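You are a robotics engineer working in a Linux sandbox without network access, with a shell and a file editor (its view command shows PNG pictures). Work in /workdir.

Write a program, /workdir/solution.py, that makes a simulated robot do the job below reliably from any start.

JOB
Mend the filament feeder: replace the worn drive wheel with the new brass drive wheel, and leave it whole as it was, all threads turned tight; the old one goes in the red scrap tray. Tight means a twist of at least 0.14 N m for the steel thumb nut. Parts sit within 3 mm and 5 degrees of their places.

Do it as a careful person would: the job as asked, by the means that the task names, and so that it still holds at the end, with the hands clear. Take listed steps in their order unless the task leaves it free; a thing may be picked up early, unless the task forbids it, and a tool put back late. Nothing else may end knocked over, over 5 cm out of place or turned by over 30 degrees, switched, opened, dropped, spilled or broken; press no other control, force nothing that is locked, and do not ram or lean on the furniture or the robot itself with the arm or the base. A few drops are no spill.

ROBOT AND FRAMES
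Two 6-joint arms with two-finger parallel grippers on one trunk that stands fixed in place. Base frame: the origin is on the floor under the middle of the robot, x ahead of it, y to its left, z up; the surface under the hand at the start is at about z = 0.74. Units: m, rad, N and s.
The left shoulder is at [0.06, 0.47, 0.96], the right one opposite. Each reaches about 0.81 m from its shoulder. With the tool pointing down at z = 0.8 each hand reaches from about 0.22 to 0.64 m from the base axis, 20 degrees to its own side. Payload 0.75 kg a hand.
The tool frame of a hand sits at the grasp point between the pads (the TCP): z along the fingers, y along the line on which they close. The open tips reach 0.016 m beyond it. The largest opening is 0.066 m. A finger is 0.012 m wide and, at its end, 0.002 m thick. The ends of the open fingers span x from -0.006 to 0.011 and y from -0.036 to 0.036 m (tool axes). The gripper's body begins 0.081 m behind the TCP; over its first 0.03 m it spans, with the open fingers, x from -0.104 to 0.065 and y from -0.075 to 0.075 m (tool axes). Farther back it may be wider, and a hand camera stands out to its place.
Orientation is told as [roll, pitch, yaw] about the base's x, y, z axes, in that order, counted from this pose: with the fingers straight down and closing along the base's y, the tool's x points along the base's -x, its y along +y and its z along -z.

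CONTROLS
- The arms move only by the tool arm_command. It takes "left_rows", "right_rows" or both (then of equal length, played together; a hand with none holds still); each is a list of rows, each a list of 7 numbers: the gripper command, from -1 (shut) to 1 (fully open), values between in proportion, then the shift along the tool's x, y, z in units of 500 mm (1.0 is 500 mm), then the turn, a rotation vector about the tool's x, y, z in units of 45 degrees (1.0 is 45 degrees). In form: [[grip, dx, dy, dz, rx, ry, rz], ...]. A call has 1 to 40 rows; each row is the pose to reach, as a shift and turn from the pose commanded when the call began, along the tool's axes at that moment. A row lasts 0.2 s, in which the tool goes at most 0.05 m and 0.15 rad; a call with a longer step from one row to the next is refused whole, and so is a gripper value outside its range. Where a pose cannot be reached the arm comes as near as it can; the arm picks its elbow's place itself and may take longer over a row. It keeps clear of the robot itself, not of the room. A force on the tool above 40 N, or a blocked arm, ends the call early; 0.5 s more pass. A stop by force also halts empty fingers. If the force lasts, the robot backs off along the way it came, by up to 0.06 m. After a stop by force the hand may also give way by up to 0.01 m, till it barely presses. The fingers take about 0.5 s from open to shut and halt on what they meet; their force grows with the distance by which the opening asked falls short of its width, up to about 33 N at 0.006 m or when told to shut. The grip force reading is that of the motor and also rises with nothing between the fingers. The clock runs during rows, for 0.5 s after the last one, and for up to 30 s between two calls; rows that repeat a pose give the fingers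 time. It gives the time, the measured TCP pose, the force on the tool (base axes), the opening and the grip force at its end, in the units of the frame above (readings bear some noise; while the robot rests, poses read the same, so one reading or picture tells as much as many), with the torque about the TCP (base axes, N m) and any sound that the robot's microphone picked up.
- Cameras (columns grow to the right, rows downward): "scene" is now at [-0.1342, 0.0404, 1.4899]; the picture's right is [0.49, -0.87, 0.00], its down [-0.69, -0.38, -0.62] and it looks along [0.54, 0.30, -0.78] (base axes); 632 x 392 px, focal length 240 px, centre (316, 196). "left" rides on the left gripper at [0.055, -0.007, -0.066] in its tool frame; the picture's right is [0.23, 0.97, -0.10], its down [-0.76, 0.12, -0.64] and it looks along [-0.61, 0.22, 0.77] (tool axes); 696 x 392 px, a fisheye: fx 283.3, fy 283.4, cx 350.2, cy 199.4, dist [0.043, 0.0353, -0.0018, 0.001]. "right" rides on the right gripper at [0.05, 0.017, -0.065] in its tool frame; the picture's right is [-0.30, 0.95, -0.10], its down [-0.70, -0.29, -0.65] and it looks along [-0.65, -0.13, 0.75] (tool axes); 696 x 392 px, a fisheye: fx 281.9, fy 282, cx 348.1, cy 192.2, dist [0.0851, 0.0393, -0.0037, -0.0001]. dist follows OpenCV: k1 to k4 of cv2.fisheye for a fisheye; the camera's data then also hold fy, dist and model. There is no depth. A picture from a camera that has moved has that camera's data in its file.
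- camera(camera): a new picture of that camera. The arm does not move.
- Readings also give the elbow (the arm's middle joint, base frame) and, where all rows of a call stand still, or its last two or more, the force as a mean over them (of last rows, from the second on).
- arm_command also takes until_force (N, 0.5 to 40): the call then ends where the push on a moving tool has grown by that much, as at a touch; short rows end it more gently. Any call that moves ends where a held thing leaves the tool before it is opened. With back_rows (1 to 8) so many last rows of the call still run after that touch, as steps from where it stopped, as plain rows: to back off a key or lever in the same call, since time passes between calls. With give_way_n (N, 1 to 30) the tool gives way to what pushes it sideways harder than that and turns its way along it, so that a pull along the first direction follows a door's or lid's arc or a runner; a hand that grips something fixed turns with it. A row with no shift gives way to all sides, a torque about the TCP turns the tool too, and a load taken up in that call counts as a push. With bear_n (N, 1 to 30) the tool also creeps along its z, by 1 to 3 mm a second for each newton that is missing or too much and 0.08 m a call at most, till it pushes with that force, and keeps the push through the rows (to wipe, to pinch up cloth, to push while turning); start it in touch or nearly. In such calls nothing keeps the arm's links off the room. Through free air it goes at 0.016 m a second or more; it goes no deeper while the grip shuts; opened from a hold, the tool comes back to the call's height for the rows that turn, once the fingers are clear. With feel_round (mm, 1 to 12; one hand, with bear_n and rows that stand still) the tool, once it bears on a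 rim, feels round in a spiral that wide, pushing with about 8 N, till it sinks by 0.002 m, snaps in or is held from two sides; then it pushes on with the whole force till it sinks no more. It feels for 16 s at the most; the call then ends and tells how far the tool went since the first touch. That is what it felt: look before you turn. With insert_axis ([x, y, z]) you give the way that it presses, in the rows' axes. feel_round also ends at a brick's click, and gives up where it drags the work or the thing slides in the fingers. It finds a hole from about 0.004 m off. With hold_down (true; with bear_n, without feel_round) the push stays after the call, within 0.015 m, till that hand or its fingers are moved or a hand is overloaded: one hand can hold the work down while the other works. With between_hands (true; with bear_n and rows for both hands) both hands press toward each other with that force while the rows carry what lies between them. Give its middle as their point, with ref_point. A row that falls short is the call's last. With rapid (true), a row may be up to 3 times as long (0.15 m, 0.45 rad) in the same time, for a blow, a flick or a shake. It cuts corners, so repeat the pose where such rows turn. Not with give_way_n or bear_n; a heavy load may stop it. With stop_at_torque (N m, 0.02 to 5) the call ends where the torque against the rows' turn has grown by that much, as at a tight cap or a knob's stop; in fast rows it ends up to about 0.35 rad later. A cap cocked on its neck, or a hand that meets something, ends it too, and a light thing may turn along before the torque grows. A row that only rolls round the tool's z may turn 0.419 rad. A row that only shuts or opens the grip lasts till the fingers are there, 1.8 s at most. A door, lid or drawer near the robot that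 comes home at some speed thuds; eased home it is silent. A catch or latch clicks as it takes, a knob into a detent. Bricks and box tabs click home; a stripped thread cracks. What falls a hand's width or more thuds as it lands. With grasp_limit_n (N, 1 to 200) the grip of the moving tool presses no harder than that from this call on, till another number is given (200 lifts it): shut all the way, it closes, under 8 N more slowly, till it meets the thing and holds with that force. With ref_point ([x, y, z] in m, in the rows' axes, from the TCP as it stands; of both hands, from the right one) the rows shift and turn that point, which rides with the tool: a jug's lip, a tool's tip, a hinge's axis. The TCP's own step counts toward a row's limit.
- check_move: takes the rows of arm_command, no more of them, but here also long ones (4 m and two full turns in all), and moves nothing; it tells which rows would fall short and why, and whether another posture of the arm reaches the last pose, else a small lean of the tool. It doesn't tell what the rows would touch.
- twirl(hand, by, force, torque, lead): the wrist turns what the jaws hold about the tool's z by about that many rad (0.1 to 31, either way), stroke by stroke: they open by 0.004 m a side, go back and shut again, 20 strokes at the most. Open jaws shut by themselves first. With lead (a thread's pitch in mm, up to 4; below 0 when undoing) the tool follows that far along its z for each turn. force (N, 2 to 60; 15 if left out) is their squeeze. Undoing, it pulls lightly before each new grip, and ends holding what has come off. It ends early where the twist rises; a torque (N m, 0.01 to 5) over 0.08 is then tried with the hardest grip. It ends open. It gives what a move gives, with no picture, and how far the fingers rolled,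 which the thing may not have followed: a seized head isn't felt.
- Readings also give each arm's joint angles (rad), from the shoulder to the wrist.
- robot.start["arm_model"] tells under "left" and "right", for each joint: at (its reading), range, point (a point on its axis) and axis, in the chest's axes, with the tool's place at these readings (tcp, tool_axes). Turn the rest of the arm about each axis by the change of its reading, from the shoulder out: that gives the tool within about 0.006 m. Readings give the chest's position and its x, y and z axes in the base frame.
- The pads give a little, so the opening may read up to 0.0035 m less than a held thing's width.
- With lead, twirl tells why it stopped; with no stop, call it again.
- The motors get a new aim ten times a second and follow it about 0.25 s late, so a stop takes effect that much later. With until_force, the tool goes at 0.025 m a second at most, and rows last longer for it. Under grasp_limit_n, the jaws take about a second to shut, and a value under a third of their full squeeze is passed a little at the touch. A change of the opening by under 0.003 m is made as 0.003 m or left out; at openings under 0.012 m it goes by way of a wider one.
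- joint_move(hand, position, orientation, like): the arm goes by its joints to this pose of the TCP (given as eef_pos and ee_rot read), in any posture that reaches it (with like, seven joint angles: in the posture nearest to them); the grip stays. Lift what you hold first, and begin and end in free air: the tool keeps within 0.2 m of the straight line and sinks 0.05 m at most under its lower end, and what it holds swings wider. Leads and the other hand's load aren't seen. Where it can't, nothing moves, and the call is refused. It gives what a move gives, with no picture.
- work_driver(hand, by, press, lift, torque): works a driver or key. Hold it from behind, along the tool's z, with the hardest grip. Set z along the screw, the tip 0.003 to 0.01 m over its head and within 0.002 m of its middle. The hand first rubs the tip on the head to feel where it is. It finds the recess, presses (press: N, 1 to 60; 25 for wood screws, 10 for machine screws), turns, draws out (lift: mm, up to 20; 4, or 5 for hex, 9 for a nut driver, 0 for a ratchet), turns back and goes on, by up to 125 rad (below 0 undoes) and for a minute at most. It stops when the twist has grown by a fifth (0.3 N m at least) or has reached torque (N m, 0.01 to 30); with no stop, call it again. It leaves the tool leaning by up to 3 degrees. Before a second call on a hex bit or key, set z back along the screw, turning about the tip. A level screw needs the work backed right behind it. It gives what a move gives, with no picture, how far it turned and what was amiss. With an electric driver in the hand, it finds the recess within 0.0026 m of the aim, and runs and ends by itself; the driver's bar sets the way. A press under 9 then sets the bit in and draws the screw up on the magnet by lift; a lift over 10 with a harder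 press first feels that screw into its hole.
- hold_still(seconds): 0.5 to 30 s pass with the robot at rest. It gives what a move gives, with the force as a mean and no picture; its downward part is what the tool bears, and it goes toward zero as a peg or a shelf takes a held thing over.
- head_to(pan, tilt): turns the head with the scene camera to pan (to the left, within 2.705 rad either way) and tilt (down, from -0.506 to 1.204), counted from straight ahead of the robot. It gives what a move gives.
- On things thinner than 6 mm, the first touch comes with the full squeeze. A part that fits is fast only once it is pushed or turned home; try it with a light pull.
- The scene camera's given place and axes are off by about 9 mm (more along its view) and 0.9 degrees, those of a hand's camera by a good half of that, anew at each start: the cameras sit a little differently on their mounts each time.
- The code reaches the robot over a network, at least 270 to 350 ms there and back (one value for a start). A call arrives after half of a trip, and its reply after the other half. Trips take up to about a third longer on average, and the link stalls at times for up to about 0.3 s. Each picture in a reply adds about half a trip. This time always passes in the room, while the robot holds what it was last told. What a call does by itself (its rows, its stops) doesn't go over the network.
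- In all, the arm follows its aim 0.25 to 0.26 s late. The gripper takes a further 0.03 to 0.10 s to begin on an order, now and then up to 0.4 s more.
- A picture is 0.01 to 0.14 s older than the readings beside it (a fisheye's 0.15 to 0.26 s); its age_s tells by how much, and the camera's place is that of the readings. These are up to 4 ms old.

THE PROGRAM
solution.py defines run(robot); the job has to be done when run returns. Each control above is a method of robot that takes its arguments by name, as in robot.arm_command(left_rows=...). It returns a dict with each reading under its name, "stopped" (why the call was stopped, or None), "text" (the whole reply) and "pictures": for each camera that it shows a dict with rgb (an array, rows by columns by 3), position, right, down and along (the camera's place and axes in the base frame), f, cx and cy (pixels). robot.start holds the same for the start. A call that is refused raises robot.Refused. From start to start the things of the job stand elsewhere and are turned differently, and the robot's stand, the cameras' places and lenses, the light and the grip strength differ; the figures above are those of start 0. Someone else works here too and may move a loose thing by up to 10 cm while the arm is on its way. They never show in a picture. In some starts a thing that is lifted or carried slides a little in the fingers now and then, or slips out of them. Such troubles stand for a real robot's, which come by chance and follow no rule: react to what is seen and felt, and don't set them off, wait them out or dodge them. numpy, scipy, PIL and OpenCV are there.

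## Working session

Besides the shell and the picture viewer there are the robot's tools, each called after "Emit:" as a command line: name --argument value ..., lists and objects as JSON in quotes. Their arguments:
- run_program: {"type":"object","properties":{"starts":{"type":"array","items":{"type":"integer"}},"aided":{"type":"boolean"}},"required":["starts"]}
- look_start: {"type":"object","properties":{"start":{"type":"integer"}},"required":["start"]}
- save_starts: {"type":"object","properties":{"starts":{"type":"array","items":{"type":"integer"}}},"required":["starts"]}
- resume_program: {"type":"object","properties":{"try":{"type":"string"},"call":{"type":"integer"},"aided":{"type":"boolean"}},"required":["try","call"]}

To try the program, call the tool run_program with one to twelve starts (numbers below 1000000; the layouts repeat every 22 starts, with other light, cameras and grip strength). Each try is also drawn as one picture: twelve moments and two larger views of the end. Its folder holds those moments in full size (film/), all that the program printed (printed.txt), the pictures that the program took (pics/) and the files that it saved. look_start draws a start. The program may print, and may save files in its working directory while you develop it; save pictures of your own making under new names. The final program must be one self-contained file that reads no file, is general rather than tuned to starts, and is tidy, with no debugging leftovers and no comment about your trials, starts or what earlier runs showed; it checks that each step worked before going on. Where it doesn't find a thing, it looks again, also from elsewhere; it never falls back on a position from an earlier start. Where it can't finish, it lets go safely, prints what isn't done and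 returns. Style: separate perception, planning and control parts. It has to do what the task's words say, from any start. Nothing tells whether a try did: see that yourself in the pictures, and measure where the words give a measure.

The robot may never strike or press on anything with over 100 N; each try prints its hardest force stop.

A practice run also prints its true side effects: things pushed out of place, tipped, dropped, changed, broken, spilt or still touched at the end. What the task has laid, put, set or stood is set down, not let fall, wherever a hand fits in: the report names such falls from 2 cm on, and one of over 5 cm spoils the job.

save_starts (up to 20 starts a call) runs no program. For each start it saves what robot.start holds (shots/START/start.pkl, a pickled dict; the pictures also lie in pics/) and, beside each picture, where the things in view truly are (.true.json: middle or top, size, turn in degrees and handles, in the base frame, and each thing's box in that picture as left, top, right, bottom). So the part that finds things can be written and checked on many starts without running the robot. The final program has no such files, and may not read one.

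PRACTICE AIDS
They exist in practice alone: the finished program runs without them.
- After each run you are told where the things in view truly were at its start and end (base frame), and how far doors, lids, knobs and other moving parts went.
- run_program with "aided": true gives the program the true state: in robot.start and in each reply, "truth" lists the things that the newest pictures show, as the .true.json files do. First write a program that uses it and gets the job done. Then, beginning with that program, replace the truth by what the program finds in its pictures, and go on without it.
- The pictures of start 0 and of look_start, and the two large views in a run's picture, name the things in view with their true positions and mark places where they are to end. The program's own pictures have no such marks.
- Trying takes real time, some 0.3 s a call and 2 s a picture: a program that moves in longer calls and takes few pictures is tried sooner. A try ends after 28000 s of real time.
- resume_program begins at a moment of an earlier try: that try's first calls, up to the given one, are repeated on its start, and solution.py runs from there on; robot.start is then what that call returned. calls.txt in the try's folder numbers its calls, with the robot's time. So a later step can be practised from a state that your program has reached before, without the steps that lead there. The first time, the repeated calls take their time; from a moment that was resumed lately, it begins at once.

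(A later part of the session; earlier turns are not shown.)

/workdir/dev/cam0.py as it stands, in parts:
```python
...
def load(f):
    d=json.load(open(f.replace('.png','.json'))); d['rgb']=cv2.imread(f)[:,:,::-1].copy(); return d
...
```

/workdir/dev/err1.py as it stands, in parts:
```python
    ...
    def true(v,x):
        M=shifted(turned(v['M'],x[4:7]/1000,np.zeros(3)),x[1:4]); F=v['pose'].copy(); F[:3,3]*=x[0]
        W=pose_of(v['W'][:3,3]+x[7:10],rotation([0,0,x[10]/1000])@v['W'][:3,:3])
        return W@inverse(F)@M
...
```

```bash
cd /workdir; cat src/50_arm.py; cat dev/pm.py
```

```text
# ======================================================================================
# Control: one arm, in the coordinates of its own readings.
# ======================================================================================

TOOL_DOWN = np.diag([-1.0, 1.0, -1.0])
WIDEST = 66.0


def pose_between(a, b, share):
    turn = rotation_vector(b[:3, :3] @ a[:3, :3].T)
    return pose_of(a[:3, 3] + share * (b[:3, 3] - a[:3, 3]), rotation(share * turn) @ a[:3, :3])


def pose_gap(a, b):
    """Shift and rotation vector that lead from pose a to pose b."""
    return np.r_[b[:3, 3] - a[:3, 3], rotation_vector(b[:3, :3] @ a[:3, :3].T)]


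def distance(a, b):
    """How far apart two poses are, a radian counting as 100 mm."""
    return float(np.linalg.norm(pose_gap(a, b) * [1, 1, 1, 100, 100, 100]))


def poses_along(a, b, step, turn_step=0.11):
    gap = pose_gap(a, b)
    count = max(1, int(np.ceil(max(np.linalg.norm(gap[:3]) / step, np.linalg.norm(gap[3:]) / turn_step))))
    return [pose_between(a, b, (k + 1) / count) for k in range(count)]


def continued(last, turn):
    """The same rotation as turn, written so that it follows on from the last one."""
    return min(turn, turn - 2 * np.pi * unit(turn), key=lambda vector: np.linalg.norm(vector - last))


class Chain:
    """The kinematics of one arm."""

    def __init__(self, start, hand):
        model = start["arm_model"][hand]
        chest = pose_of(1000 * np.array(start["chest position"]), np.array(start["chest axes"]).T)
        self.used = [i for i, axis in enumerate(model["axis"]) if np.linalg.norm(axis) > 0.5]
        self.zero = np.array(model["at"])[self.used]
        self.limits = np.array(model["range"])[self.used]
        self.points = transform(chest, 1000 * np.array(model["point"])[self.used])
        self.axes = unit(np.array(model["axis"])[self.used] @ chest[:3, :3].T)
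        self.tool = chest @ pose_of(1000 * np.array(model["tcp"]),
                                    Rotation.from_matrix(np.array(model["tool_axes"]).T).as_matrix())
        self.shoulder = self.points[1]
        self.span = np.linalg.norm(self.points[2] - self.shoulder) + np.linalg.norm(self.points[4] - self.points[2])
        self.hand_length = np.linalg.norm(self.tool[:3, 3] - self.points[4])

    def forward(self, joints):
        """The tool's pose and its Jacobian."""
        frame, axes, points = np.eye(4), [], []
        for axis, point, angle in zip(self.axes, self.points, joints - self.zero):
            axes.append(frame[:3, :3] @ axis)
            points.append(transform(frame, point))
            frame = frame @ turned(np.eye(4), axis * angle, point)
        pose = frame @ self.tool
        return pose, np.vstack([np.cross(axes, pose[:3, 3] - np.array(points)).T, np.array(axes).T])

    def solve(self, pose, joints):
        """The joint angles, in the posture of the given ones, that come nearest to the pose."""
        scale = np.array([1, 1, 1, 200, 200, 200.0])
        for _ in range(40):
            now, jacobian = self.forward(joints)
            rows, error = jacobian * scale[:, None], pose_gap(now, pose) * scale
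            step = np.linalg.solve(rows.T @ rows + 4.0 * np.eye(6), rows.T @ error)
            joints = np.clip(joints + step * min(1, 0.3 / max(np.abs(step).max(), 1e-9)), *self.limits.T)
            if np.abs(step).max() < 1e-5:
                break
        return joints


class Arm:
    """Moves one arm so that its tool, not just its command, gets where it is wanted.

    Each joint truly stands off its reading by a bias. Its weight makes it sag from its command, and
    friction makes it trail by a play either way. The arm learns both and leads the command by them.
    """

    PLAY = np.array([5.5, 13.0, 7.5, 2.0, 1.5, 4.5]) / 1000
    FINE_JOINTS = [1, 3, 4, 5]

    def __init__(self, robot, hand):
        self.robot, self.hand = robot, hand
        self.chain = Chain(robot.start, hand)
        self.bias = np.zeros(6)
        self.sag = np.array([0.0, -15.0, -11.0, 0.0, 0.0, 0.0]) / 1000
        self.play = self.PLAY.copy()
        self.opening = WIDEST
        self.take(robot.start)
        self.aim = self.chain.forward(self.joints + self.sag)[0]

    def take(self, reply):
        """Keeps the readings of a reply."""
        def reading(name):
            return np.array(reply[f"{self.hand}_{name}"], float)

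        self.reply = reply
        joints = reading("joint angles")[self.chain.used]
        pose, jacobian = self.chain.forward(joints)
        rows, error = jacobian[:3], 1000 * reading("eef_pos") - pose[:3, 3]
        self.joints = joints + rows.T @ np.linalg.solve(rows @ rows.T + 400.0 ** 2 * np.eye(3), error)
        self.gap = 1000 * float(reading("finger_gap"))
        self.force, self.torque = reading("ft_force"), reading("wrist_torque")
        return reply

    @property
    def pose(self):
        return self.chain.forward(self.joints + self.bias)[0]

    def joints_for(self, pose, near=None):
        near = self.joints if near is None else near
        return self.chain.solve(pose, near + self.bias) - self.bias

    def send(self, aims, openings=None, **options):
        """Plays the aims as rows, in as many calls as they need."""
        openings = [self.opening] * len(aims) if openings is None else openings
        for first in range(0, len(aims), 40):
            part, rows, turn = aims[first:first + 40], [], np.zeros(3)
            for aim, self.opening in zip(part, openings[first:]):
                local = inverse(self.aim) @ aim
                turn = continued(turn, rotation_vector(local[:3, :3]))
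                rows.append(np.r_[2 * self.opening / WIDEST - 1, local[:3, 3] / 500, turn * 4 / np.pi].tolist())
            reply = self.take(self.robot.arm_command(**{self.hand + "_rows": rows}, **options))
            self.aim = part[-1]
            if reply["stopped"]:
                reached = self.chain.forward(self.joints)[0]
                self.aim = min(part, key=lambda aim: distance(aim, reached))
                break
        return reply

    def jump(self, pose, near=None):
        """Goes by the joints to a pose in free air; this also fixes where the command stands."""
        joints = np.zeros(7)
        joints[self.chain.used] = self.joints_for(pose, near) + self.sag
        aim = self.chain.forward(joints[self.chain.used])[0]
        angles = Rotation.from_matrix(aim[:3, :3] @ TOOL_DOWN).as_euler("xyz")
        self.take(self.robot.joint_move(hand=self.hand, position=(aim[:3, 3] / 1000).tolist(),
                                        orientation=angles.tolist(), like=joints.tolist()))
        self.aim = aim

    def drive(self, path, free=True, **options):
        """Leads the joints along a path; after one in free air they rest in the middle of their play."""
        before = last = self.joints
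        way, aims = np.zeros(6), [self.aim]
        for joints in path:
            moving = np.abs(joints - last) > 9e-4
            way = np.where(moving, np.sign(joints - last), way)
            last = np.where(moving, joints, last)
            aims += poses_along(aims[-1], self.chain.forward(last + self.sag + way * self.play)[0], 48.0, 0.145)
        if free:
            aims += [aims[-1]] * 2 + [self.chain.forward(last + self.sag)[0]]
        reply = self.send(aims[1:], **options)
        if free and not reply["stopped"]:
            short = np.clip(last - self.joints, -0.008, 0.008) * ((way != 0) | (np.abs(self.joints - before) > 0.002))
            self.sag += 0.3 * short
            self.play = np.clip(self.play + 0.1 * way * short, 0.5 * self.PLAY, 1.6 * self.PLAY)
        return reply

    def follow(self, poses, free=True, **options):
        path = [self.joints]
        for pose in poses:
            path.append(self.joints_for(pose, path[-1]))
        return self.drive(path[1:], free, **options)

    def move(self, pose, step=25.0):
        """A straight move in free air."""
        poses = poses_along(self.pose, pose, step)
        if len(poses) > 1:
            poses[-1:] = poses_along(poses[-2], pose, step / 3, 0.04)
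        return self.follow(poses)

    def trimmed(self, shift, twist, point):
        """Joints that shift a point of the tool a little, using the joints with the finest effect."""
        pose, jacobian = self.chain.forward(self.joints + self.bias)
        lever = pose[:3, :3] @ point
        rows = np.vstack([jacobian[:3] + np.cross(jacobian[3:].T, lever).T, 100 * jacobian[5]])[:, self.FINE_JOINTS]
        joints = self.joints.copy()
        joints[self.FINE_JOINTS] += np.linalg.solve(rows.T @ rows + 400 * np.eye(4), rows.T @ np.r_[shift, 100 * twist])
        return joints

    def settle(self, pose, across=0.7, height=1.0, point=(0, 0, 10), tries=6, step=25.0):
        """Moves in free air, and corrects until a point of the tool is within tolerance."""
        for attempt in range(tries + 1):
            shift = transform(pose, point) - transform(self.pose, point)
            turn = pose_gap(self.pose, pose)[3:]
            askew = np.linalg.norm(turn) > 0.02
            if np.hypot(*shift[:2]) < across and abs(shift[2]) < height and not askew:
                return True
            if attempt == tries:
                return False
            if askew or np.linalg.norm(shift[:2]) > 2.5 or abs(shift[2]) > 5:
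                reply = self.move(pose, step)
            else:
                shift[2] *= abs(shift[2]) > 0.7 * height
                reply = self.drive([self.trimmed(shift, turn[2] * (abs(turn[2]) > 0.008), point)])
            if reply["stopped"]:
                return False

    def relax(self):
        """Sets the command in the middle of the play, where the joints yield most evenly."""
        return self.send(poses_along(self.aim, self.chain.forward(self.joints + self.sag)[0], 48.0))

    def grip(self, opening, **options):
        self.opening = opening
        return self.send([self.aim] * 2, **options)
# parametric models for bundle adjustment
def fingers(gap,p=None):
    p=p or dict(x0=-1.9,x1=8.0,t=1.6,X0=-12.2,X1=14.1,Tn=12.0,dy=0.,dY=2.84,zt=16.)
    out=[]
    for sg in (1,-1):
        h=gap/2+p['dy'];H=gap/2+p['dY']
        def ring(x0,x1,y0,y1,z):
            a=np.array([(x0,y0,z),(x1,y0,z),(x1,y1,z),(x0,y1,z)])*[1,sg,1]
            return a if sg>0 else a[::-1]
        tip=ring(p['x0'],p['x1'],h,h+p['t'],p['zt']); mid=ring(p['X0'],p['X1'],H,H+p['Tn'],-14)
        out.append(Solid(mid,tip,'finger'))
        out.append(Solid(ring(-32,26,H+2,H+30,-50),ring(p['X0']-.5,p['X1']+.5,H-.3,H+p['Tn']+1,-13),'finger',False))
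    return out
FP=dict(bx=78.6,by=43.8,bz=4.4,px=60.,py=33.,pz0=46.,cx=59.,cy=25.,cx2=25.7,cy2=11.8,cz0=93.,cz1=101.,su=48.,pr=4.,nr=10.5,nz0=106.,nz1=115.,ncr=6.,hr=13.5,hz0=104.,hz1=116.,tu=10.7,tz=56.,tr=2.2,tv=49.,k0=4.7,k1=14.9,kv0=16.6,kv1=32.8,kz=63.)
def feeder(p):
    S=[box((-p['bx'],p['bx']),(-p['by'],p['by']),(0,p['bz']),'dark'),
       box((-p['px'],p['px']),(-p['py'],p['py']),(p['pz0'],54),'blue'),
       prism([(p['cx'],-p['cy2']),(p['cx'],p['cy2']),(p['cx2'],p['cy']),(-p['cx2'],p['cy']),(-p['cx'],p['cy2']),(-p['cx'],-p['cy2']),(-p['cx2'],-p['cy']),(p['cx2'],-p['cy'])],p['cz0'],p['cz1'],'yellow'),
       cylinder(p['hr'],(p['hz0'],p['hz1']),'red'),
       box((-44,-1),(-21,21),(4,46),'dark',False),cylinder(17.5,(76,86),'white',traced=False),cylinder(9,(54,93),'dark',traced=False)]
    for s in (1,-1):
        S+=[cylinder(p['pr'],(54,p['cz0']),'brass',(s*p['su'],0)),cylinder(p['nr'],(p['nz0'],p['nz1']),'steel',(s*p['su'],0)),cylinder(6,(101,p['nz0']),'steel',(s*p['su'],0),False)]
        S+=[box((p['k0'],p['k1']),sorted((s*p['kv0'],s*p['kv1'])),(54,p['kz']),'blue')]
        a=np.arange(8)*np.pi/4; v=sorted((s*p['kv1'],s*p['tv']))
        S+=[Solid(*[np.c_[p['tu']+p['tr']*np.cos(a),np.full(8,y),p['tz']-p['tr']*np.sin(a)] for y in v],'white')]
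    return S
def scaled(pose,k):
    return pose
```

```bash
cd /workdir; cat dev/lib.py dev/ops.py dev/util.py dev/balib.py dev/err1.py dev/fitfinger.py dev/mont.py dev/crop.py; cat tab.py
```

```text
import pickle
_LOG=open('log.txt','w')
np.set_printoptions(suppress=True,linewidth=200,precision=2)
def log(*a):
    print(*a,file=_LOG); _LOG.flush()
def tool(p,yaw=0,lean=(0,0,0)): return pose_of(p,rotation(lean)@rotation([0,0,yaw])@TOOL_DOWN)
def find(r,name): return [t for t in r['truth'] if t['name']==name]
def readings(r): return {k:v for k,v in r.items() if k not in('pictures','text','arm_model')}
class X:
    """experiment helper for start 0"""
    def __init__(s,robot,lead=None):
        s.robot=robot; s.A=Arm(robot,'left'); s.A.bias=np.array([14.89,6.88,-9.04,-38.84,8.87,29.21])/1000
        s.W=pose_of([479.3,227.7,740],rotation([0,0,np.radians(-83.25)])); s.out=[]
        s.A.opening=s.A.gap
    def F(s,u,v,z,yaw=0,pitch=0):
        "tips at feeder point"
        R=rotation([0,0,yaw])@rotation([0,-pitch,0])@TOOL_DOWN
        return pose_of(transform(s.W,[u,v,z])-R@[3,0,16]*1.0+R@[3,0,0],R)
    def st(s,tag=''):
        A=s.A; T=inverse(s.W)@A.pose; r=A.reply
        extra=[l for l in r['text'].split('\n') if not l.startswith(('time','left_','right_','chest','head','left joints','truth'))]
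        log(tag,'t',r['time'],'tip',transform(T,[0,0,16]).round(1),'z',(T[:2,2]*57.3).round(1),'roll',A.joints[5].round(2),'gap',round(A.gap,1),'F',A.force,'T',A.torque[2],'gf',r['left_gripper_force'],[e[:260] for e in extra])
    def snap(s,tag='',names=()):
        r=s.robot.camera(camera='left'); s.out.append((tag,readings(s.A.reply),r['pictures']['left'],r.get('truth')))
        pickle.dump(s.out,open('views.pkl','wb')); s.tr(names,r); s.snapr=r
    def tr(s,names,r=None):
        r=r or s.A.reply
        for n in names:
            for t in find(r,n): log('     ',n,transform(inverse(s.W),1000*np.array(t['centre'])).round(0),'yaw',t['yaw'],'tilt',t['tilt'])
    def go(s,p,tol=.7):
        t=s.A.reply['time']; ok=s.A.settle(p,tol,max(tol,1)); g=pose_gap(s.A.pose,p)
        log('go',ok,round(s.A.reply['time']-t,1),(transform(p,[0,0,10])-transform(s.A.pose,[0,0,10])).round(1),(g[3:]*1000).round(0),'sag',(s.A.sag*1000).round(0),'play',(s.A.play*1000).round(1))
def rolled(aim,angle): return aim@pose_of((0,0,0),rotation([0,0,angle]))
def rolls(a,angle,step=.4):
    n=int(np.ceil(abs(angle)/step)); return [rolled(a,angle*(k+1)/n) for k in range(n)]
def roll(A,angle,step=.4,**kw): return A.send(rolls(A.aim,angle,step),**kw)
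def tipz(x): return transform(inverse(x.W)@x.A.pose,[0,0,16])[2]
def park(x,u,v,z,opening,name,yaw=0):
    A=x.A
    x.go(raised(A.pose,145-tipz(x)),3); x.snap('inhand '+name,[name]); A.jump(x.F(u,v,145,yaw)); x.go(x.F(u,v,z+8,yaw),1); x.snap('inhand '+name,[name])
    A.follow(poses_along(A.pose,x.F(u,v,z-2,yaw),2),False); x.st('down'); A.grip(opening); 
    A.follow(poses_along(A.pose,raised(A.pose,30),10),False); x.snap('parked '+name,[name]); A.move(x.F(u,v,145,yaw))
def pull(x,name,z,opening,yaw=0,u=0,top=135):
    A=x.A
    A.jump(x.F(u,0,145,yaw)); A.grip(opening)
    x.go(x.F(u,0,118,yaw),1); x.snap('above '+name); x.go(x.F(u,0,z,yaw)); A.grip(0); x.st('grip'); x.snap('gripped '+name,[name])
    for zz in list(range(int(z)+6,int(z)+20,4)):
        A.follow([x.F(u,0,zz,yaw)],False); x.st(f'pull{zz}')
    A.follow(poses_along(A.pose,x.F(u,0,top,yaw),4),False); x.st('pulled'); x.tr([name])
def unscrew(x,u):
    A=x.A
    A.jump(x.F(u,0,145)); A.grip(32); x.go(x.F(u,0,125),1.5); x.go(x.F(u,0,105.5),.6); x.snap('at nut')
    roll(A,A.joints[5]+2.8)
    for i in range(9):
        a=A.aim; f=rolls(a,-5.6); b=rolls(raised(f[-1],.6),5.6)
        A.send([a]+f+[f[-1]]*2+b,[0]*(len(f)+2)+[31]*(len(b)+1))
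    x.st('undone'); x.tr(['steel thumb nut']); roll(A,A.joints[5]-.45); A.grip(0); x.snap('gripped nut')
    A.follow(poses_along(A.pose,raised(A.pose,20),3),False); x.st('lifted'); x.tr(['steel thumb nut'])
def looks(x,tag):
    A=x.A; A.grip(66)
    for u,v,z,yaw,pitch in [(0,0,125,0,0),(0,-60,110,0,.2),(-20,-90,60,0,.5),(0,0,125,-.9,0),(-90,-40,90,-.9,.2),(40,-60,120,.5,.2),(0,0,125,-2.2,0),(0,0,125,1.3,0)]:
        A.move(raised(A.pose,145-tipz(x))); A.jump(x.F(u,v,150,yaw,pitch)); A.move(x.F(u,v,z,yaw,pitch)); x.snap(tag)
    A.move(raised(A.pose,145-tipz(x)))

def where(x,name,near=None):
    L=[transform(inverse(x.W),1000*np.array(t['centre'])) for t in find(x.snapr,name)]
    return L[0] if near is None else min(L,key=lambda p:np.linalg.norm(p[:2]-near))
def pick(x,name,u,v,z,opening,yaw=0):
    A=x.A; A.jump(x.F(u,v,145,yaw)); A.grip(opening); x.go(x.F(u,v,35,yaw),1.5); x.snap('over '+name,[name])
    x.go(x.F(u,v,z,yaw),.8); A.grip(0); x.st('grip'); A.follow(poses_along(A.pose,raised(A.pose,20),5),False); A.move(x.F(u,v,150,yaw)); x.snap('inhand '+name,[name])
def descend(x,u,v,z0,z1,yaw=0,step=3,name=None):
    A=x.A
    for z in np.arange(z0,z1-.1,-step):
        A.follow(poses_along(A.pose,x.F(u,v,z,yaw),1.5),False); x.st(f'to{z:.0f}')
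        if name: x.tr([name])
        if A.force[2]>22: break
def up(x,z,step=5):
    A=x.A; A.follow(poses_along(A.pose,raised(A.pose,z-tipz(x)),step),False)
def screw(x,u,name='steel thumb nut'):
    A=x.A
    A.jump(x.F(u,0,150)); x.go(x.F(u,0,120),.7); x.snap('over stud',[name])
    descend(x,u,0,114,106,0,4); x.tr([name]); A.relax(); A.grip(31); x.tr([name]); x.go(x.F(u,0,110),.7)
    roll(A,A.joints[5]-2.8)
    for i in range(12):
        A.grip(0); a=A.aim; A.send([raised(a,-6)]); r=roll(A,5.6,stop_at_torque=.12); x.st('tighten'); x.tr([name])
        if r['stopped']: break
        A.send([raised(A.aim,6-.7)]); A.grip(31); roll(A,A.joints[5]-2.8)
    for i in range(10):
        roll(A,.06); x.st('more'); x.tr([name])
    A.relax(); A.grip(31); up(x,145); x.snap('tight',[name])
import json,pickle,glob,sys,os
from scipy.optimize import least_squares
np.set_printoptions(suppress=True,linewidth=200,precision=2)
def loadshot(f):
    d=json.load(open(f.replace('.png','.json'))); d['rgb']=cv2.imread(f)[:,:,::-1].copy(); return d
def readpose(r,h): return pose_of(1000*np.array(r[h+'_eef_pos']),Rotation.from_euler('xyz',r[h+'_ee_rot']).as_matrix()@np.diag([-1.,1,-1]))
def overlay(pic,bodies,sc=3,crop=None,gamma=0.8,flip=True):
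    im=np.clip(pic.rgb,0,255)[:,:,::-1]; im=(255*(im/255)**gamma).astype(np.uint8)
    im=cv2.resize(im,None,fx=sc,fy=sc,interpolation=cv2.INTER_CUBIC)
    for b in bodies:
        if not any(s.traced for s in b.solids): continue
        o=Outline(pic,b,[x for x in bodies if x is not b],3.0)
        if not len(o): continue
        o.search(4); f,w=o.matches(np.zeros(len(o)),1.5)
        for p,ok in zip(o.pixels,(np.abs(f)<1.2)&(w>.1)):
            cv2.circle(im,tuple(int(round(v*16)) for v in (p+.5)*sc-.5),16,(0,255,0) if ok else (255,0,255),-1,cv2.LINE_AA,4)
    if flip: im=im[::-1,::-1]
    if crop is not None: im=im[int(crop[1]*sc):int(crop[3]*sc),int(crop[0]*sc):int(crop[2]*sc)]
    return np.ascontiguousarray(im)
def sheet(ims,cols,out='/tmp/m.png',labels=None):
    H=max(i.shape[0] for i in ims);W=max(i.shape[1] for i in ims)
    ims=[cv2.copyMakeBorder(i,0,H-i.shape[0],0,W-i.shape[1],cv2.BORDER_CONSTANT) for i in ims]
    if labels:
        for i,l in zip(ims,labels): cv2.putText(i,str(l),(4,14),0,.5,(0,255,255),1)
    while len(ims)%cols: ims.append(np.zeros_like(ims[0]))
    cv2.imwrite(out,np.vstack([np.hstack(ims[i:i+cols]) for i in range(0,len(ims),cols)]))
def src_points(solids,source):
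    out=np.zeros((len(source),3))
    for k in np.unique(source[:,0]).astype(int):
        m=source[:,0]==k; c=solids[k].corners; a=c[source[m,1].astype(int)]; b=c[source[m,2].astype(int)]
        out[m]=a+source[m,3:4]*(b-a)
    return out
def bundle(V,model,P,fixed=(),sched=((6,3),(5,2),(4,1.5),(3,1),(3,.8),(3,.7)),sig=2.0,spacing=5,verbose=True):
    """V: dicts with pic, pose, others; model(p,v)->solids"""
    keys=[k for k in P if k not in fixed]; P=dict(P); p0=np.array([P[k] for k in keys],float)
    for reach,spread in sched:
        H=np.eye(len(keys))/sig**2; b=-(np.array([P[k] for k in keys])-p0)/sig**2; keep=[];rr=[]
        cache={}
        for v in V:
            kk=v.get('state',0)
            if kk not in cache: cache[kk]=(model(P,v),[model({**P,k:P[k]+.01},v) for k in keys])
            S,Sd=cache[kk]
            o=Outline(v['pic'],Body(S,v['pose']),v['others'],spacing).search(reach)
            f,w=o.matches(np.zeros(len(o)),spread); w=w/spread**2*.3
            seen=transform(v['pose'],o.points); px=v['pic'].project(seen); c=seen.mean(0)
            sl=np.stack([((v['pic'].project(seen+.01*e)-px)*o.normals).sum(1)/.01 for e in np.eye(3)],1)
            A=np.hstack([sl,np.cross(seen-c,sl)]); slo=sl@v['pose'][:3,:3]
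            B=np.stack([((src_points(s,o.source)-o.points)*slo).sum(1)/.01 for s in Sd],1)
            Ai=np.linalg.inv(A.T@(A*w[:,None])+v.get('prior',1e-6*np.eye(6))); AB=A.T@(B*w[:,None]); Af=A.T@(w*f)
            H+=B.T@(B*w[:,None])-AB.T@Ai@AB; b+=B.T@(w*f)-AB.T@Ai@Af; keep.append((Ai,AB,Af,c)); rr.append(f[w>0.02])
        d=np.linalg.solve(H,b)
        for k,x in zip(keys,d): P[k]+=x
        for v,(Ai,AB,Af,c) in zip(V,keep):
            st=Ai@(Af-AB@d); v['pose']=shifted(turned(v['pose'],st[3:],c),st[:3])
        if verbose: print(spread,'rms',np.sqrt(np.mean(np.concatenate(rr)**2)).round(2),end='; ')
    sd=np.sqrt(np.diag(np.linalg.inv(H)))
    print('\n'+', '.join(f'{k}={P[k]:.2f}' for k in P)); print('sd',' '.join(f'{k}:{s:.2f}' for k,s in zip(keys,sd) if s>.15))
    return P
for f in ['src/10_geometry.py','src/20_vision.py','src/50_arm.py','dev/util.py','dev/pm.py','dev/balib.py']: exec(open(f).read())
V,P=pickle.load(open('/tmp/V2.pkl','rb'))
for s in (0,4,8):
    st=pickle.load(open(f'shots/{s}/start.pkl','rb')); ch=Chain(st,'left')
    U=[v for v in V if v['s']==s]
    for v in U: v['q']=ch.solve(v['rd'],np.array(v['r']['left_joint angles'])[ch.used])
    def true(v,x):
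        M=shifted(turned(v['M'],x[4:7]/1000,np.zeros(3)),x[1:4]); F=v['pose'].copy(); F[:3,3]*=x[0]
        W=pose_of(v['W'][:3,3]+x[7:10],rotation([0,0,x[10]/1000])@v['W'][:3,:3])
        return W@inverse(F)@M
    def res(x):
        r=[]
        for v in U:
            T=true(v,x); Pm=ch.forward(v['q']+x[11:17]/1000)[0]
            r.append(pose_gap(Pm,T)*[1,1,1,200,200,200])
        return np.r_[np.ravel(r),x[1:4]/.3,x[4:7]/3,x[7:10]/.3,x[10]/5,x[11:]/100]
    x=np.zeros(17);x[0]=U[0]['k']; x=least_squares(res,x).x
    print(s,'k',x[0].round(4),'dM',x[1:7],'dW',x[7:11],'dq',x[11:],'rms',res(x)[:6*len(U)].reshape(-1,6).std(0))
    if s==0 or 1:
      for v in U[:21 if s==0 else 9]:
        T=true(v,x); print(v['i'],'pose',pose_gap(v['rd'],T)*[1,1,1,1e3,1e3,1e3],'dq',(ch.solve(T,v['q'])-v['q'])*1000,'q',v['q'][[1,2,4,5]])
for f in ['src/10_geometry.py','src/20_vision.py','dev/util.py']: exec(open(f).read())
par=dict(x0=-3.5,x1=6.5,t=1.5,X0=-13,X1=15,Tn=15,Tf=15,dy=0.,dY=2.8,zt=16.,dz=0.)
def fingers(p,gap):
    out=[]
    for sg in (1,-1):
        h=gap/2+p['dy'];H=gap/2+p['dY']
        tip=[(p['x0'],h,p['zt']),(p['x1'],h,p['zt']),(p['x1'],h+p['t'],p['zt']),(p['x0'],h+p['t'],p['zt'])]
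        top=[(p['X0'],H,-14),(p['X1'],H,-14),(p['X1'],H+p['Tn'],-14),(p['X0'],H+p['Tn'],-14)]
        r=[np.array(a)*[1,sg,1] for a in (top,tip)]
        if sg<0: r=[a[::-1] for a in r]
        out.append(Solid(r[0],r[1],'finger'))
    return out
G=[]
for f in sorted(glob.glob('runs/004_*/fingers.pkl')):
    D=pickle.load(open(f,'rb'))
    for h in ('left','right'):
        L=[(Picture(pic),r[h+'_finger_gap']*1000,inverse(Picture(pic).told_pose)@readpose(r,h)) for hh,g,r,pic in D if hh==h and g>-1]
        G.append(dict(name=f[5:17]+h,pics=[(a,b) for a,b,c in L],told=L[0][2],x=np.zeros(6)))
def P(g,x): return shifted(turned(g['told'],x[3:]/100,np.zeros(3)),x[:3])
for g in G:
    pic,gap=g['pics'][0]
    fit=max((fit_pose(pic,Body(fingers(par,gap),shifted(g['told'],[0,0,d])),[],belief(3,.005),30) for d in (-10,-5,0,5,10)),key=lambda f:f.support)
    g['x'][:3]=fit.pose[:3,3]-g['told'][:3,3]
keys=list(par);p0=np.array(list(par.values()),float);pv=p0.copy()
sig=np.array([1,1,1,10,10,10,3,1,2,.1,1])
for reach,spread in [(14,8),(12,6),(8,4),(8,3),(5,2),(5,2),(3,1),(3,1),(3,.7),(3,.7)]:
    O=[]
    for gi,g in enumerate(G):
        for pic,gap in g['pics']:
            o=Outline(pic,Body(fingers(dict(zip(keys,pv)),gap),P(g,g['x'])),[],6).search(reach)
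            f,w=o.matches(np.zeros(len(o)),spread); w=w*(o.points[:,2]>-12)
            O.append((gi,pic,gap,o,f,np.sqrt(w)))
    def res(x,only=None):
        p=dict(zip(keys,x[:len(keys)]));X=x[len(keys):].reshape(-1,6);r=[]
        for gi,pic,gap,o,f,w in O:
            px=pic.project(transform(P(G[gi],X[gi]),src_points(fingers(p,gap),o.source)))
            r.append((((px-o.pixels)*o.normals).sum(1)-f)*w/spread*.5)
        return np.concatenate(r+[(x[:len(keys)]-p0)/sig,(X/[3,3,3,.5,.5,.5]).ravel()])
    x=np.r_[pv,np.concatenate([g['x'] for g in G])]
    r=res(x);J=np.array([(res(x+1e-3*e)-r)/1e-3 for e in np.eye(len(x))]).T
    x=x-np.linalg.lstsq(J,r,rcond=None)[0]
    pv=x[:len(keys)]
    for g,v in zip(G,x[len(keys):].reshape(-1,6)): g['x']=v
    print(spread,np.sqrt(np.mean(r**2))*spread*2,dict(zip(keys,np.round(pv,2).tolist())))
for g in G:
    print(g['name'],inverse(P(g,g['x']))[:3,3],inverse(P(g,g['x']))[:3,3]-inverse(g['told'])[:3,3],np.degrees(g['x'][3:]/100))
sheet([overlay(pic,[Body(fingers(dict(zip(keys,pv)),gap),P(g,g['x']))],1.3,(120,0,600,300)) for g in G[:8:2]+G[1:4:2] for pic,gap in g['pics'][::2]],3)
import sys,cv2,numpy as np,os
# mont.py out cols scale rot files...
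out,cols,sc,rot=sys.argv[1],int(sys.argv[2]),float(sys.argv[3]),int(sys.argv[4])
ims=[]
for f in sys.argv[5:]:
    im=cv2.imread(f)
    if rot and 'scene' not in f: im=im[::-1,::-1].copy()
    if im.shape[1]==632: im=cv2.copyMakeBorder(im,0,0,0,64,cv2.BORDER_CONSTANT)
    im=cv2.resize(im,None,fx=sc,fy=sc,interpolation=cv2.INTER_CUBIC)
    cv2.putText(im,'/'.join(f.split('/')[-3:]).replace('pics/',''),(5,15),0,0.5,(0,255,255),1)
    ims.append(im)
H=max(i.shape[0] for i in ims);W=max(i.shape[1] for i in ims)
ims=[cv2.copyMakeBorder(i,0,H-i.shape[0],0,W-i.shape[1],cv2.BORDER_CONSTANT) for i in ims]
while len(ims)%cols: ims.append(np.zeros_like(ims[0]))
cv2.imwrite(out,np.vstack([np.hstack(ims[i:i+cols]) for i in range(0,len(ims),cols)]))
import sys,cv2,numpy as np
# crop.py out scale file x0 y0 x1 y1 (in rotated coords) ...
out=sys.argv[1];sc=float(sys.argv[2]);a=sys.argv[3:];ims=[]
for i in range(0,len(a),5):
    im=cv2.imread(a[i]); 
    if 'scene' not in a[i]: im=im[::-1,::-1]
    x0,y0,x1,y1=map(int,a[i+1:i+5]); ims.append(cv2.resize(im[y0:y1,x0:x1],None,fx=sc,fy=sc,interpolation=cv2.INTER_CUBIC))
H=max(i.shape[0] for i in ims)
cv2.imwrite(out,np.hstack([cv2.copyMakeBorder(i,0,H-i.shape[0],0,4,cv2.BORDER_CONSTANT) for i in ims]))
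import json,glob,pickle,numpy as np
for s in range(20):
    th={}
    for c in ['scene','left','right']:
        for t in json.load(open(f'shots/{s}/pics/000_{c}.true.json'))['things']:
            th[(t['name'],tuple(t.get('centre',t.get('top'))))]=t
    st=pickle.load(open(f'shots/{s}/start.pkl','rb'))
    print('---',s,st['left_eef_pos'],st['right_eef_pos'],st.get('head pan, tilt'))
    for k,t in th.items():
        if k[0]=='scrap':continue
        print('  ',k[0],k[1],t['size'],t['yaw'],t.get('tilt'),t.get('foot_top_z'))
```

View /workdir/start0/pics/000_scene.png

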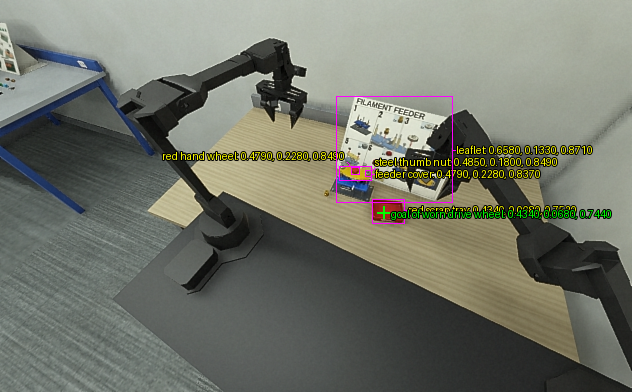

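```bash
cd /workdir; ls shots/110 shots/110/pics; cat shots/110/pics/*scene*.true.json | head -c 3500
```

```text
shots/110:
pics
start.pkl

shots/110/pics:
000_left.json
000_left.png
000_left.true.json
000_right.json
000_right.png
000_right.true.json
000_scene.json
000_scene.png
000_scene.true.json
{"time_s": 0.0, "things": [{"name": "brass drive wheel", "centre": [0.405, 0.305, 0.751], "size": [0.018, 0.018, 0.022], "yaw": -143.0, "tilt": 0, "foot_top_z": [0.74, 0.762], "box": [273, 234, 280, 242]}, {"name": "white gear", "centre": [0.479, 0.228, 0.824], "size": [0.035, 0.035, 0.016], "yaw": -83.0, "tilt": 0, "foot_top_z": [0.816, 0.832]}, {"name": "feeder cover", "centre": [0.479, 0.228, 0.837], "size": [0.118, 0.05, 0.008], "yaw": -83.0, "tilt": 0, "foot_top_z": [0.833, 0.841], "box": [287, 199, 326, 214]}, {"name": "steel thumb nut", "centre": [0.474, 0.275, 0.848], "size": [0.021, 0.021, 0.014], "yaw": 58.0, "tilt": 0, "foot_top_z": [0.841, 0.855], "box": [287, 198, 294, 205]}, {"name": "steel thumb nut", "centre": [0.485, 0.18, 0.849], "size": [0.021, 0.021, 0.014], "yaw": 144.0, "tilt": 0, "foot_top_z": [0.842, 0.856], "box": [319, 201, 326, 208]}, {"name": "red hand wheel", "centre": [0.479, 0.228, 0.849], "size": [0.028, 0.028, 0.014], "yaw": -83.0, "tilt": 0, "foot_top_z": [0.842, 0.856], "box": [302, 199, 311, 209]}, {"name": "worn drive wheel", "centre": [0.479, 0.228, 0.805], "size": [0.018, 0.018, 0.022], "yaw": -83.0, "tilt": 0, "foot_top_z": [0.794, 0.816]}, {"name": "scrap", "top": [0.434, 0.068, 0.744], "size": [0.105, 0.078], "yaw": -68.0}, {"name": "red scrap tray", "centre": [0.434, 0.068, 0.752], "size": [0.111, 0.084, 0.025], "yaw": -68.0, "tilt": 0, "foot_top_z": [0.74, 0.765], "box": [334, 232, 375, 261]}, {"name": "leaflet", "centre": [0.658,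 0.134, 0.871], "size": [0.415, 0.19, 0.262], "yaw": -88.0, "tilt": 0, "foot_top_z": [0.74, 1.002], "box": [283, 116, 413, 225]}]}
```

```bash
cd /workdir; cat > dev/tab2.py <<'E'
import json,glob,pickle,numpy as np
S=sorted(map(int,[d.split('/')[1] for d in glob.glob('shots/*')]),key=lambda s:(s%22,s))
for s in S:
    th={}
    for c in ['scene','left','right']:
        for t in json.load(open(f'shots/{s}/pics/000_{c}.true.json'))['things']:
            th.setdefault(t['name'],t)
    def g(n):
        t=th.get(n)
        if not t: return '-'
        return '(%d,%d,%d) y%d t%d'%(*[round(1000*v) for v in t['centre']],t['yaw'],t['tilt'])
    other=[n for n in th if n not in('brass drive wheel','white gear','feeder cover','steel thumb nut','red hand wheel','worn drive wheel','scrap','red scrap tray','leaflet')]
    print(s%22,s,'cov',g('feeder cover'),th['feeder cover']['size'][0] if 'feeder cover' in th else '', 'br',g('brass drive wheel'),'tray',g('red scrap tray')[:-3],th.get('red scrap tray',{}).get('size',[0])[0],'leaf',g('leaflet')[:-3],th['leaflet']['size'][0],other)
E
python3 dev/tab2.py
```

```text
0 0 cov (479,228,837) y-83 t0 0.118 br (405,305,751) y-143 t0 tray (434,68,752) y-68 0.111 leaf (658,133,871) y-88 0.415 []
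0 110 cov (479,228,837) y-83 t0 0.118 br (405,305,751) y-143 t0 tray (434,68,752) y-68 0.111 leaf (658,134,871) y-88 0.415 []
0 220 cov (479,228,837) y-83 t0 0.118 br (405,305,751) y-143 t0 tray (434,68,752) y-68 0.111 leaf (658,133,871) y-88 0.415 []Traceback (most recent call last):
  File "/workdir/dev/tab2.py", line 13, in <module>
    print(s%22,s,'cov',g('feeder cover'),th['feeder cover']['size'][0] if 'feeder cover' in th else '', 'br',g('brass drive wheel'),'tray',g('red scrap tray')[:-3],th.get('red scrap tray',{}).get('size',[0])[0],'leaf',g('leaflet')[:-3],th['leaflet']['size'][0],other)
                                                                                                                                                                                                                                            ~~^^^^^^^^^^^
KeyError: 'leaflet'
```

```bash
cd /workdir; sed -i "s/th\['leaflet'\]\['size'\]\[0\]/th.get('leaflet',{}).get('size')/" dev/tab2.py; python3 dev/tab2.py
```

```text
0 0 cov (479,228,837) y-83 t0 0.118 br (405,305,751) y-143 t0 tray (434,68,752) y-68 0.111 leaf (658,133,871) y-88 [0.415, 0.19, 0.262] []
0 110 cov (479,228,837) y-83 t0 0.118 br (405,305,751) y-143 t0 tray (434,68,752) y-68 0.111 leaf (658,134,871) y-88 [0.415, 0.19, 0.262] []
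0 220 cov (479,228,837) y-83 t0 0.118 br (405,305,751) y-143 t0 tray (434,68,752) y-68 0.111 leaf (658,133,871) y-88 [0.415, 0.19, 0.262] []
1 1 cov (502,141,828) y-88 t0 0.113 br - tray (573,-32,747) y72 0.115 leaf  None []
1 111 cov (502,141,828) y-88 t0 0.113 br - tray (573,-32,747) y72 0.115 leaf  None []
1 221 cov (502,141,828) y-88 t0 0.113 br - tray (573,-32,747) y72 0.115 leaf  None []
2 2 cov (491,149,836) y-86 t0 0.115 br (320,-109,752) y174 t0 tray (390,-12,754) y-102 0.105 leaf (709,243,864) y-87 [0.389, 0.178, 0.246] []
2 112 cov (491,149,836) y-86 t0 0.115 br (320,-109,752) y174 t0 tray (390,-12,754) y-102 0.105 leaf  None []
2 222 cov (491,149,836) y-86 t0 0.115 br (320,-109,752) y174 t0 tray (390,-12,754) y-102 0.105 leaf (709,243,864) y-87 [0.389, 0.178, 0.246] []
3 3 cov (509,107,832) y-95 t0 0.112 br (562,-2,751) y-23 t0 tray (370,-46,752) y14 0.114 leaf (721,72,873) y-99 [0.422, 0.193, 0.266] []
3 113 cov (509,107,832) y-95 t0 0.112 br (562,-2,751) y-23 t0 tray (370,-46,752) y14 0.114 leaf (721,72,873) y-99 [0.422, 0.193, 0.266] []
3 223 cov (509,107,832) y-95 t0 0.112 br (562,-2,751) y-23 t0 tray (370,-46,752) y14 0.114 leaf  None []
4 4 cov (489,171,829) y-86 t0 0.117 br (349,5,744) y-87 t0 tray (490,-40,746) y-101 0.113 leaf (674,253,862) y-82 [0.41, 0.188, 0.259] []
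4 114 cov (489,171,829) y-86 t0 0.117 br (349,5,744) y-87 t0 tray (490,-40,746) y-101 0.113 leaf (674,253,862) y-82 [0.41, 0.188, 0.259] []
4 224 cov (489,171,829) y-86 t0 0.117 br (349,5,744) y-87 t0 tray (490,-39,746) y-101 0.113 leaf (674,253,862) y-82 [0.41, 0.188, 0.259] []
5 5 cov (569,221,839) y-84 t0 0.117 br (609,45,754) y58 t0 tray (426,185,755) y-51 0.117 leaf  None []
5 115 cov (569,220,839) y-84 t0 0.117 br (609,45,754) y58 t0 tray (426,185,755) y-51 0.117 leaf  None []
5 225 cov (569,220,839) y-84 t0 0.117 br (609,45,754) y58 t0 tray (426,185,755) y-51 0.117 leaf  None []
6 6 cov (496,95,823) y-85 t0 0.11 br (435,5,743) y-95 t0 tray (409,-256,745) y69 0.104 leaf  None []
6 116 cov (496,95,823) y-84 t0 0.11 br (435,6,743) y-95 t0 tray (409,-256,745) y69 0.104 leaf  None []
6 226 cov (496,95,823) y-85 t0 0.11 br (435,5,743) y-95 t0 tray (409,-256,745) y69 0.104 leaf  None []
7 7 cov (486,78,841) y-83 t0 0.112 br (541,-205,760) y65 t0 tray (381,-47,762) y46 0.118 leaf (650,85,881) y-83 [0.416, 0.191, 0.263] []
7 117 cov (486,78,841) y-83 t0 0.112 br (541,-205,760) y65 t0 tray (381,-47,762) y46 0.118 leaf (650,85,881) y-83 [0.416, 0.191, 0.263] []
7 227 cov (486,78,841) y-83 t0 0.112 br (541,-205,760) y65 t0 tray (381,-47,762) y46 0.118 leaf (650,85,881) y-83 [0.416, 0.191, 0.263] []
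8 8 cov (508,199,839) y-85 t0 0.113 br (341,86,756) y87 t0 tray (428,47,757) y63 0.11 leaf (673,185,871) y-77 [0.395, 0.181, 0.25] []
8 118 cov (508,199,839) y-85 t0 0.113 br (341,86,756) y87 t0 tray (428,47,757) y63 0.11 leaf (673,185,871) y-77 [0.395, 0.181, 0.25] []
8 228 cov (508,199,839) y-85 t0 0.113 br (341,86,756) y87 t0 tray (428,47,757) y63 0.11 leaf (673,185,871) y-77 [0.395, 0.181, 0.25] []
9 9 cov (516,94,825) y-89 t0 0.11 br (430,181,744) y-87 t0 tray (477,-214,746) y51 0.115 leaf (716,51,861) y-100 [0.402, 0.185, 0.254] []
9 119 cov (516,94,825) y-89 t0 0.11 br (430,181,744) y-87 t0 tray (477,-215,746) y51 0.115 leaf (716,51,861) y-100 [0.402, 0.185, 0.254] []
9 229 cov (516,94,825) y-89 t0 0.11 br (430,181,744) y-87 t0 tray (477,-214,746) y51 0.115 leaf (716,51,861) y-100 [0.402, 0.185, 0.254] []
10 10 cov (512,121,837) y-86 t0 0.113 br (440,-35,755) y-167 t0 tray (526,-86,756) y84 0.117 leaf  None []
10 120 cov (512,121,837) y-86 t0 0.113 br (440,-35,755) y-167 t0 tray (526,-87,756) y84 0.117 leaf  None []
10 230 cov (512,121,837) y-86 t0 0.113 br (440,-35,755) y-167 t0 tray (526,-87,756) y84 0.117 leaf (736,109,881) y-84 [0.434, 0.199, 0.274] []
11 11 cov (523,136,831) y-90 t0 0.117 br (373,-5,745) y67 t0 tray (442,-110,747) y-152 0.105 leaf  None []
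11 121 cov (524,136,831) y-90 t0 0.117 br (373,-5,745) y67 t0 tray (442,-110,747) y-152 0.105 leaf  None []
11 231 cov (524,136,831) y-90 t0 0.117 br (373,-5,745) y67 t0 tray (442,-110,747) y-152 0.105 leaf  None []
12 12 cov (497,141,831) y-84 t0 0.115 br (363,-44,747) y66 t0 tray (533,-39,749) y23 0.114 leaf (711,210,859) y-90 [0.388, 0.178, 0.245] []
12 122 cov (497,141,831) y-84 t0 0.115 br (363,-44,747) y66 t0 tray (533,-39,749) y23 0.114 leaf  None []
12 232 cov (497,141,831) y-84 t0 0.115 br (363,-44,747) y66 t0 tray (533,-39,749) y23 0.114 leaf (711,210,859) y-90 [0.388, 0.178, 0.245] []
13 13 cov (531,185,825) y-88 t0 0.11 br (460,-108,744) y159 t0 tray (591,-66,747) y142 0.115 leaf (708,278,867) y-97 [0.421, 0.193, 0.266] []
13 123 cov (531,185,825) y-88 t0 0.11 br (460,-108,744) y159 t0 tray (591,-66,747) y142 0.115 leaf (708,279,867) y-97 [0.421, 0.193, 0.266] []
13 233 cov (531,185,825) y-88 t0 0.11 br (460,-108,744) y159 t0 tray (591,-66,747) y142 0.115 leaf (708,278,867) y-97 [0.421, 0.193, 0.266] []
14 14 cov (502,95,825) y-91 t0 0.112 br (394,-47,744) y131 t0 tray (498,-124,746) y-100 0.105 leaf (761,28,864) y-87 [0.413, 0.189, 0.261] []
14 124 cov (502,95,825) y-91 t0 0.112 br (394,-47,744) y131 t0 tray (498,-124,746) y-100 0.105 leaf (761,28,864) y-87 [0.413, 0.189, 0.261] []
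14 234 cov (501,95,825) y-91 t0 0.112 br (394,-47,744) y131 t0 tray (498,-124,746) y-100 0.105 leaf  None []
15 15 cov (504,128,843) y-95 t0 0.116 br (352,-26,758) y145 t0 tray (503,-87,759) y48 0.118 leaf  None []
15 125 cov (504,128,843) y-95 t0 0.116 br (352,-26,758) y145 t0 tray (503,-87,759) y48 0.118 leaf  None []
15 235 cov (504,128,843) y-95 t0 0.116 br (352,-26,758) y145 t0 tray (503,-87,759) y48 0.118 leaf (751,78,880) y-98 [0.421, 0.193, 0.266] []
16 16 cov (554,179,825) y-87 t0 0.116 br (542,-93,741) y-88 t0 tray (461,-21,743) y-3 0.102 leaf  None []
16 126 cov (554,179,825) y-87 t0 0.116 br (542,-93,741) y-88 t0 tray (461,-21,743) y-3 0.102 leaf (747,192,872) y-73 [0.449, 0.206, 0.283] []
16 236 cov (554,180,825) y-87 t0 0.116 br (542,-93,741) y-88 t0 tray (461,-20,743) y-3 0.102 leaf  None []
17 17 cov (525,139,822) y-91 t0 0.109 br (387,54,742) y-7 t0 tray (466,-153,745) y78 0.117 leaf (724,64,873) y-90 [0.449, 0.206, 0.283] []
17 127 cov (525,139,822) y-91 t0 0.109 br (387,54,742) y-7 t0 tray (466,-153,745) y78 0.117 leaf  None []
17 237 cov (525,139,822) y-91 t0 0.109 br (387,54,742) y-7 t0 tray (466,-153,745) y78 0.117 leaf  None []
18 18 cov (542,141,837) y-94 t0 0.11 br (447,-236,757) y35 t0 tray (460,-46,759) y-1 0.118 leaf  None []
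18 128 cov (542,141,837) y-94 t0 0.11 br (447,-236,757) y35 t0 tray (460,-46,759) y-1 0.118 leaf  None []
18 238 cov (542,141,837) y-94 t0 0.11 br (447,-236,757) y35 t0 tray (460,-46,759) y-1 0.118 leaf  None []
19 19 cov (488,195,826) y-87 t0 0.111 br (517,-158,745) y3 t0 tray (435,42,747) y-172 0.116 leaf (714,94,870) y-79 [0.427, 0.196, 0.27] []
19 129 cov (488,195,826) y-87 t0 0.111 br (517,-158,745) y3 t0 tray (435,43,747) y-172 0.116 leaf  None []
19 239 cov (488,195,826) y-87 t0 0.111 br (517,-158,745) y3 t0 tray (435,42,747) y-172 0.116 leaf (714,94,870) y-79 [0.427, 0.196, 0.27] []
```

```bash
cd /workdir; python3 dev/mont.py /tmp/m.png 3 0.95 1 $(for s in 1 2 3 5 6 7 9 13 14 16 18 19; do echo shots/$((s+110))/pics/000_scene.png; done)
```

```text
(no output)
```

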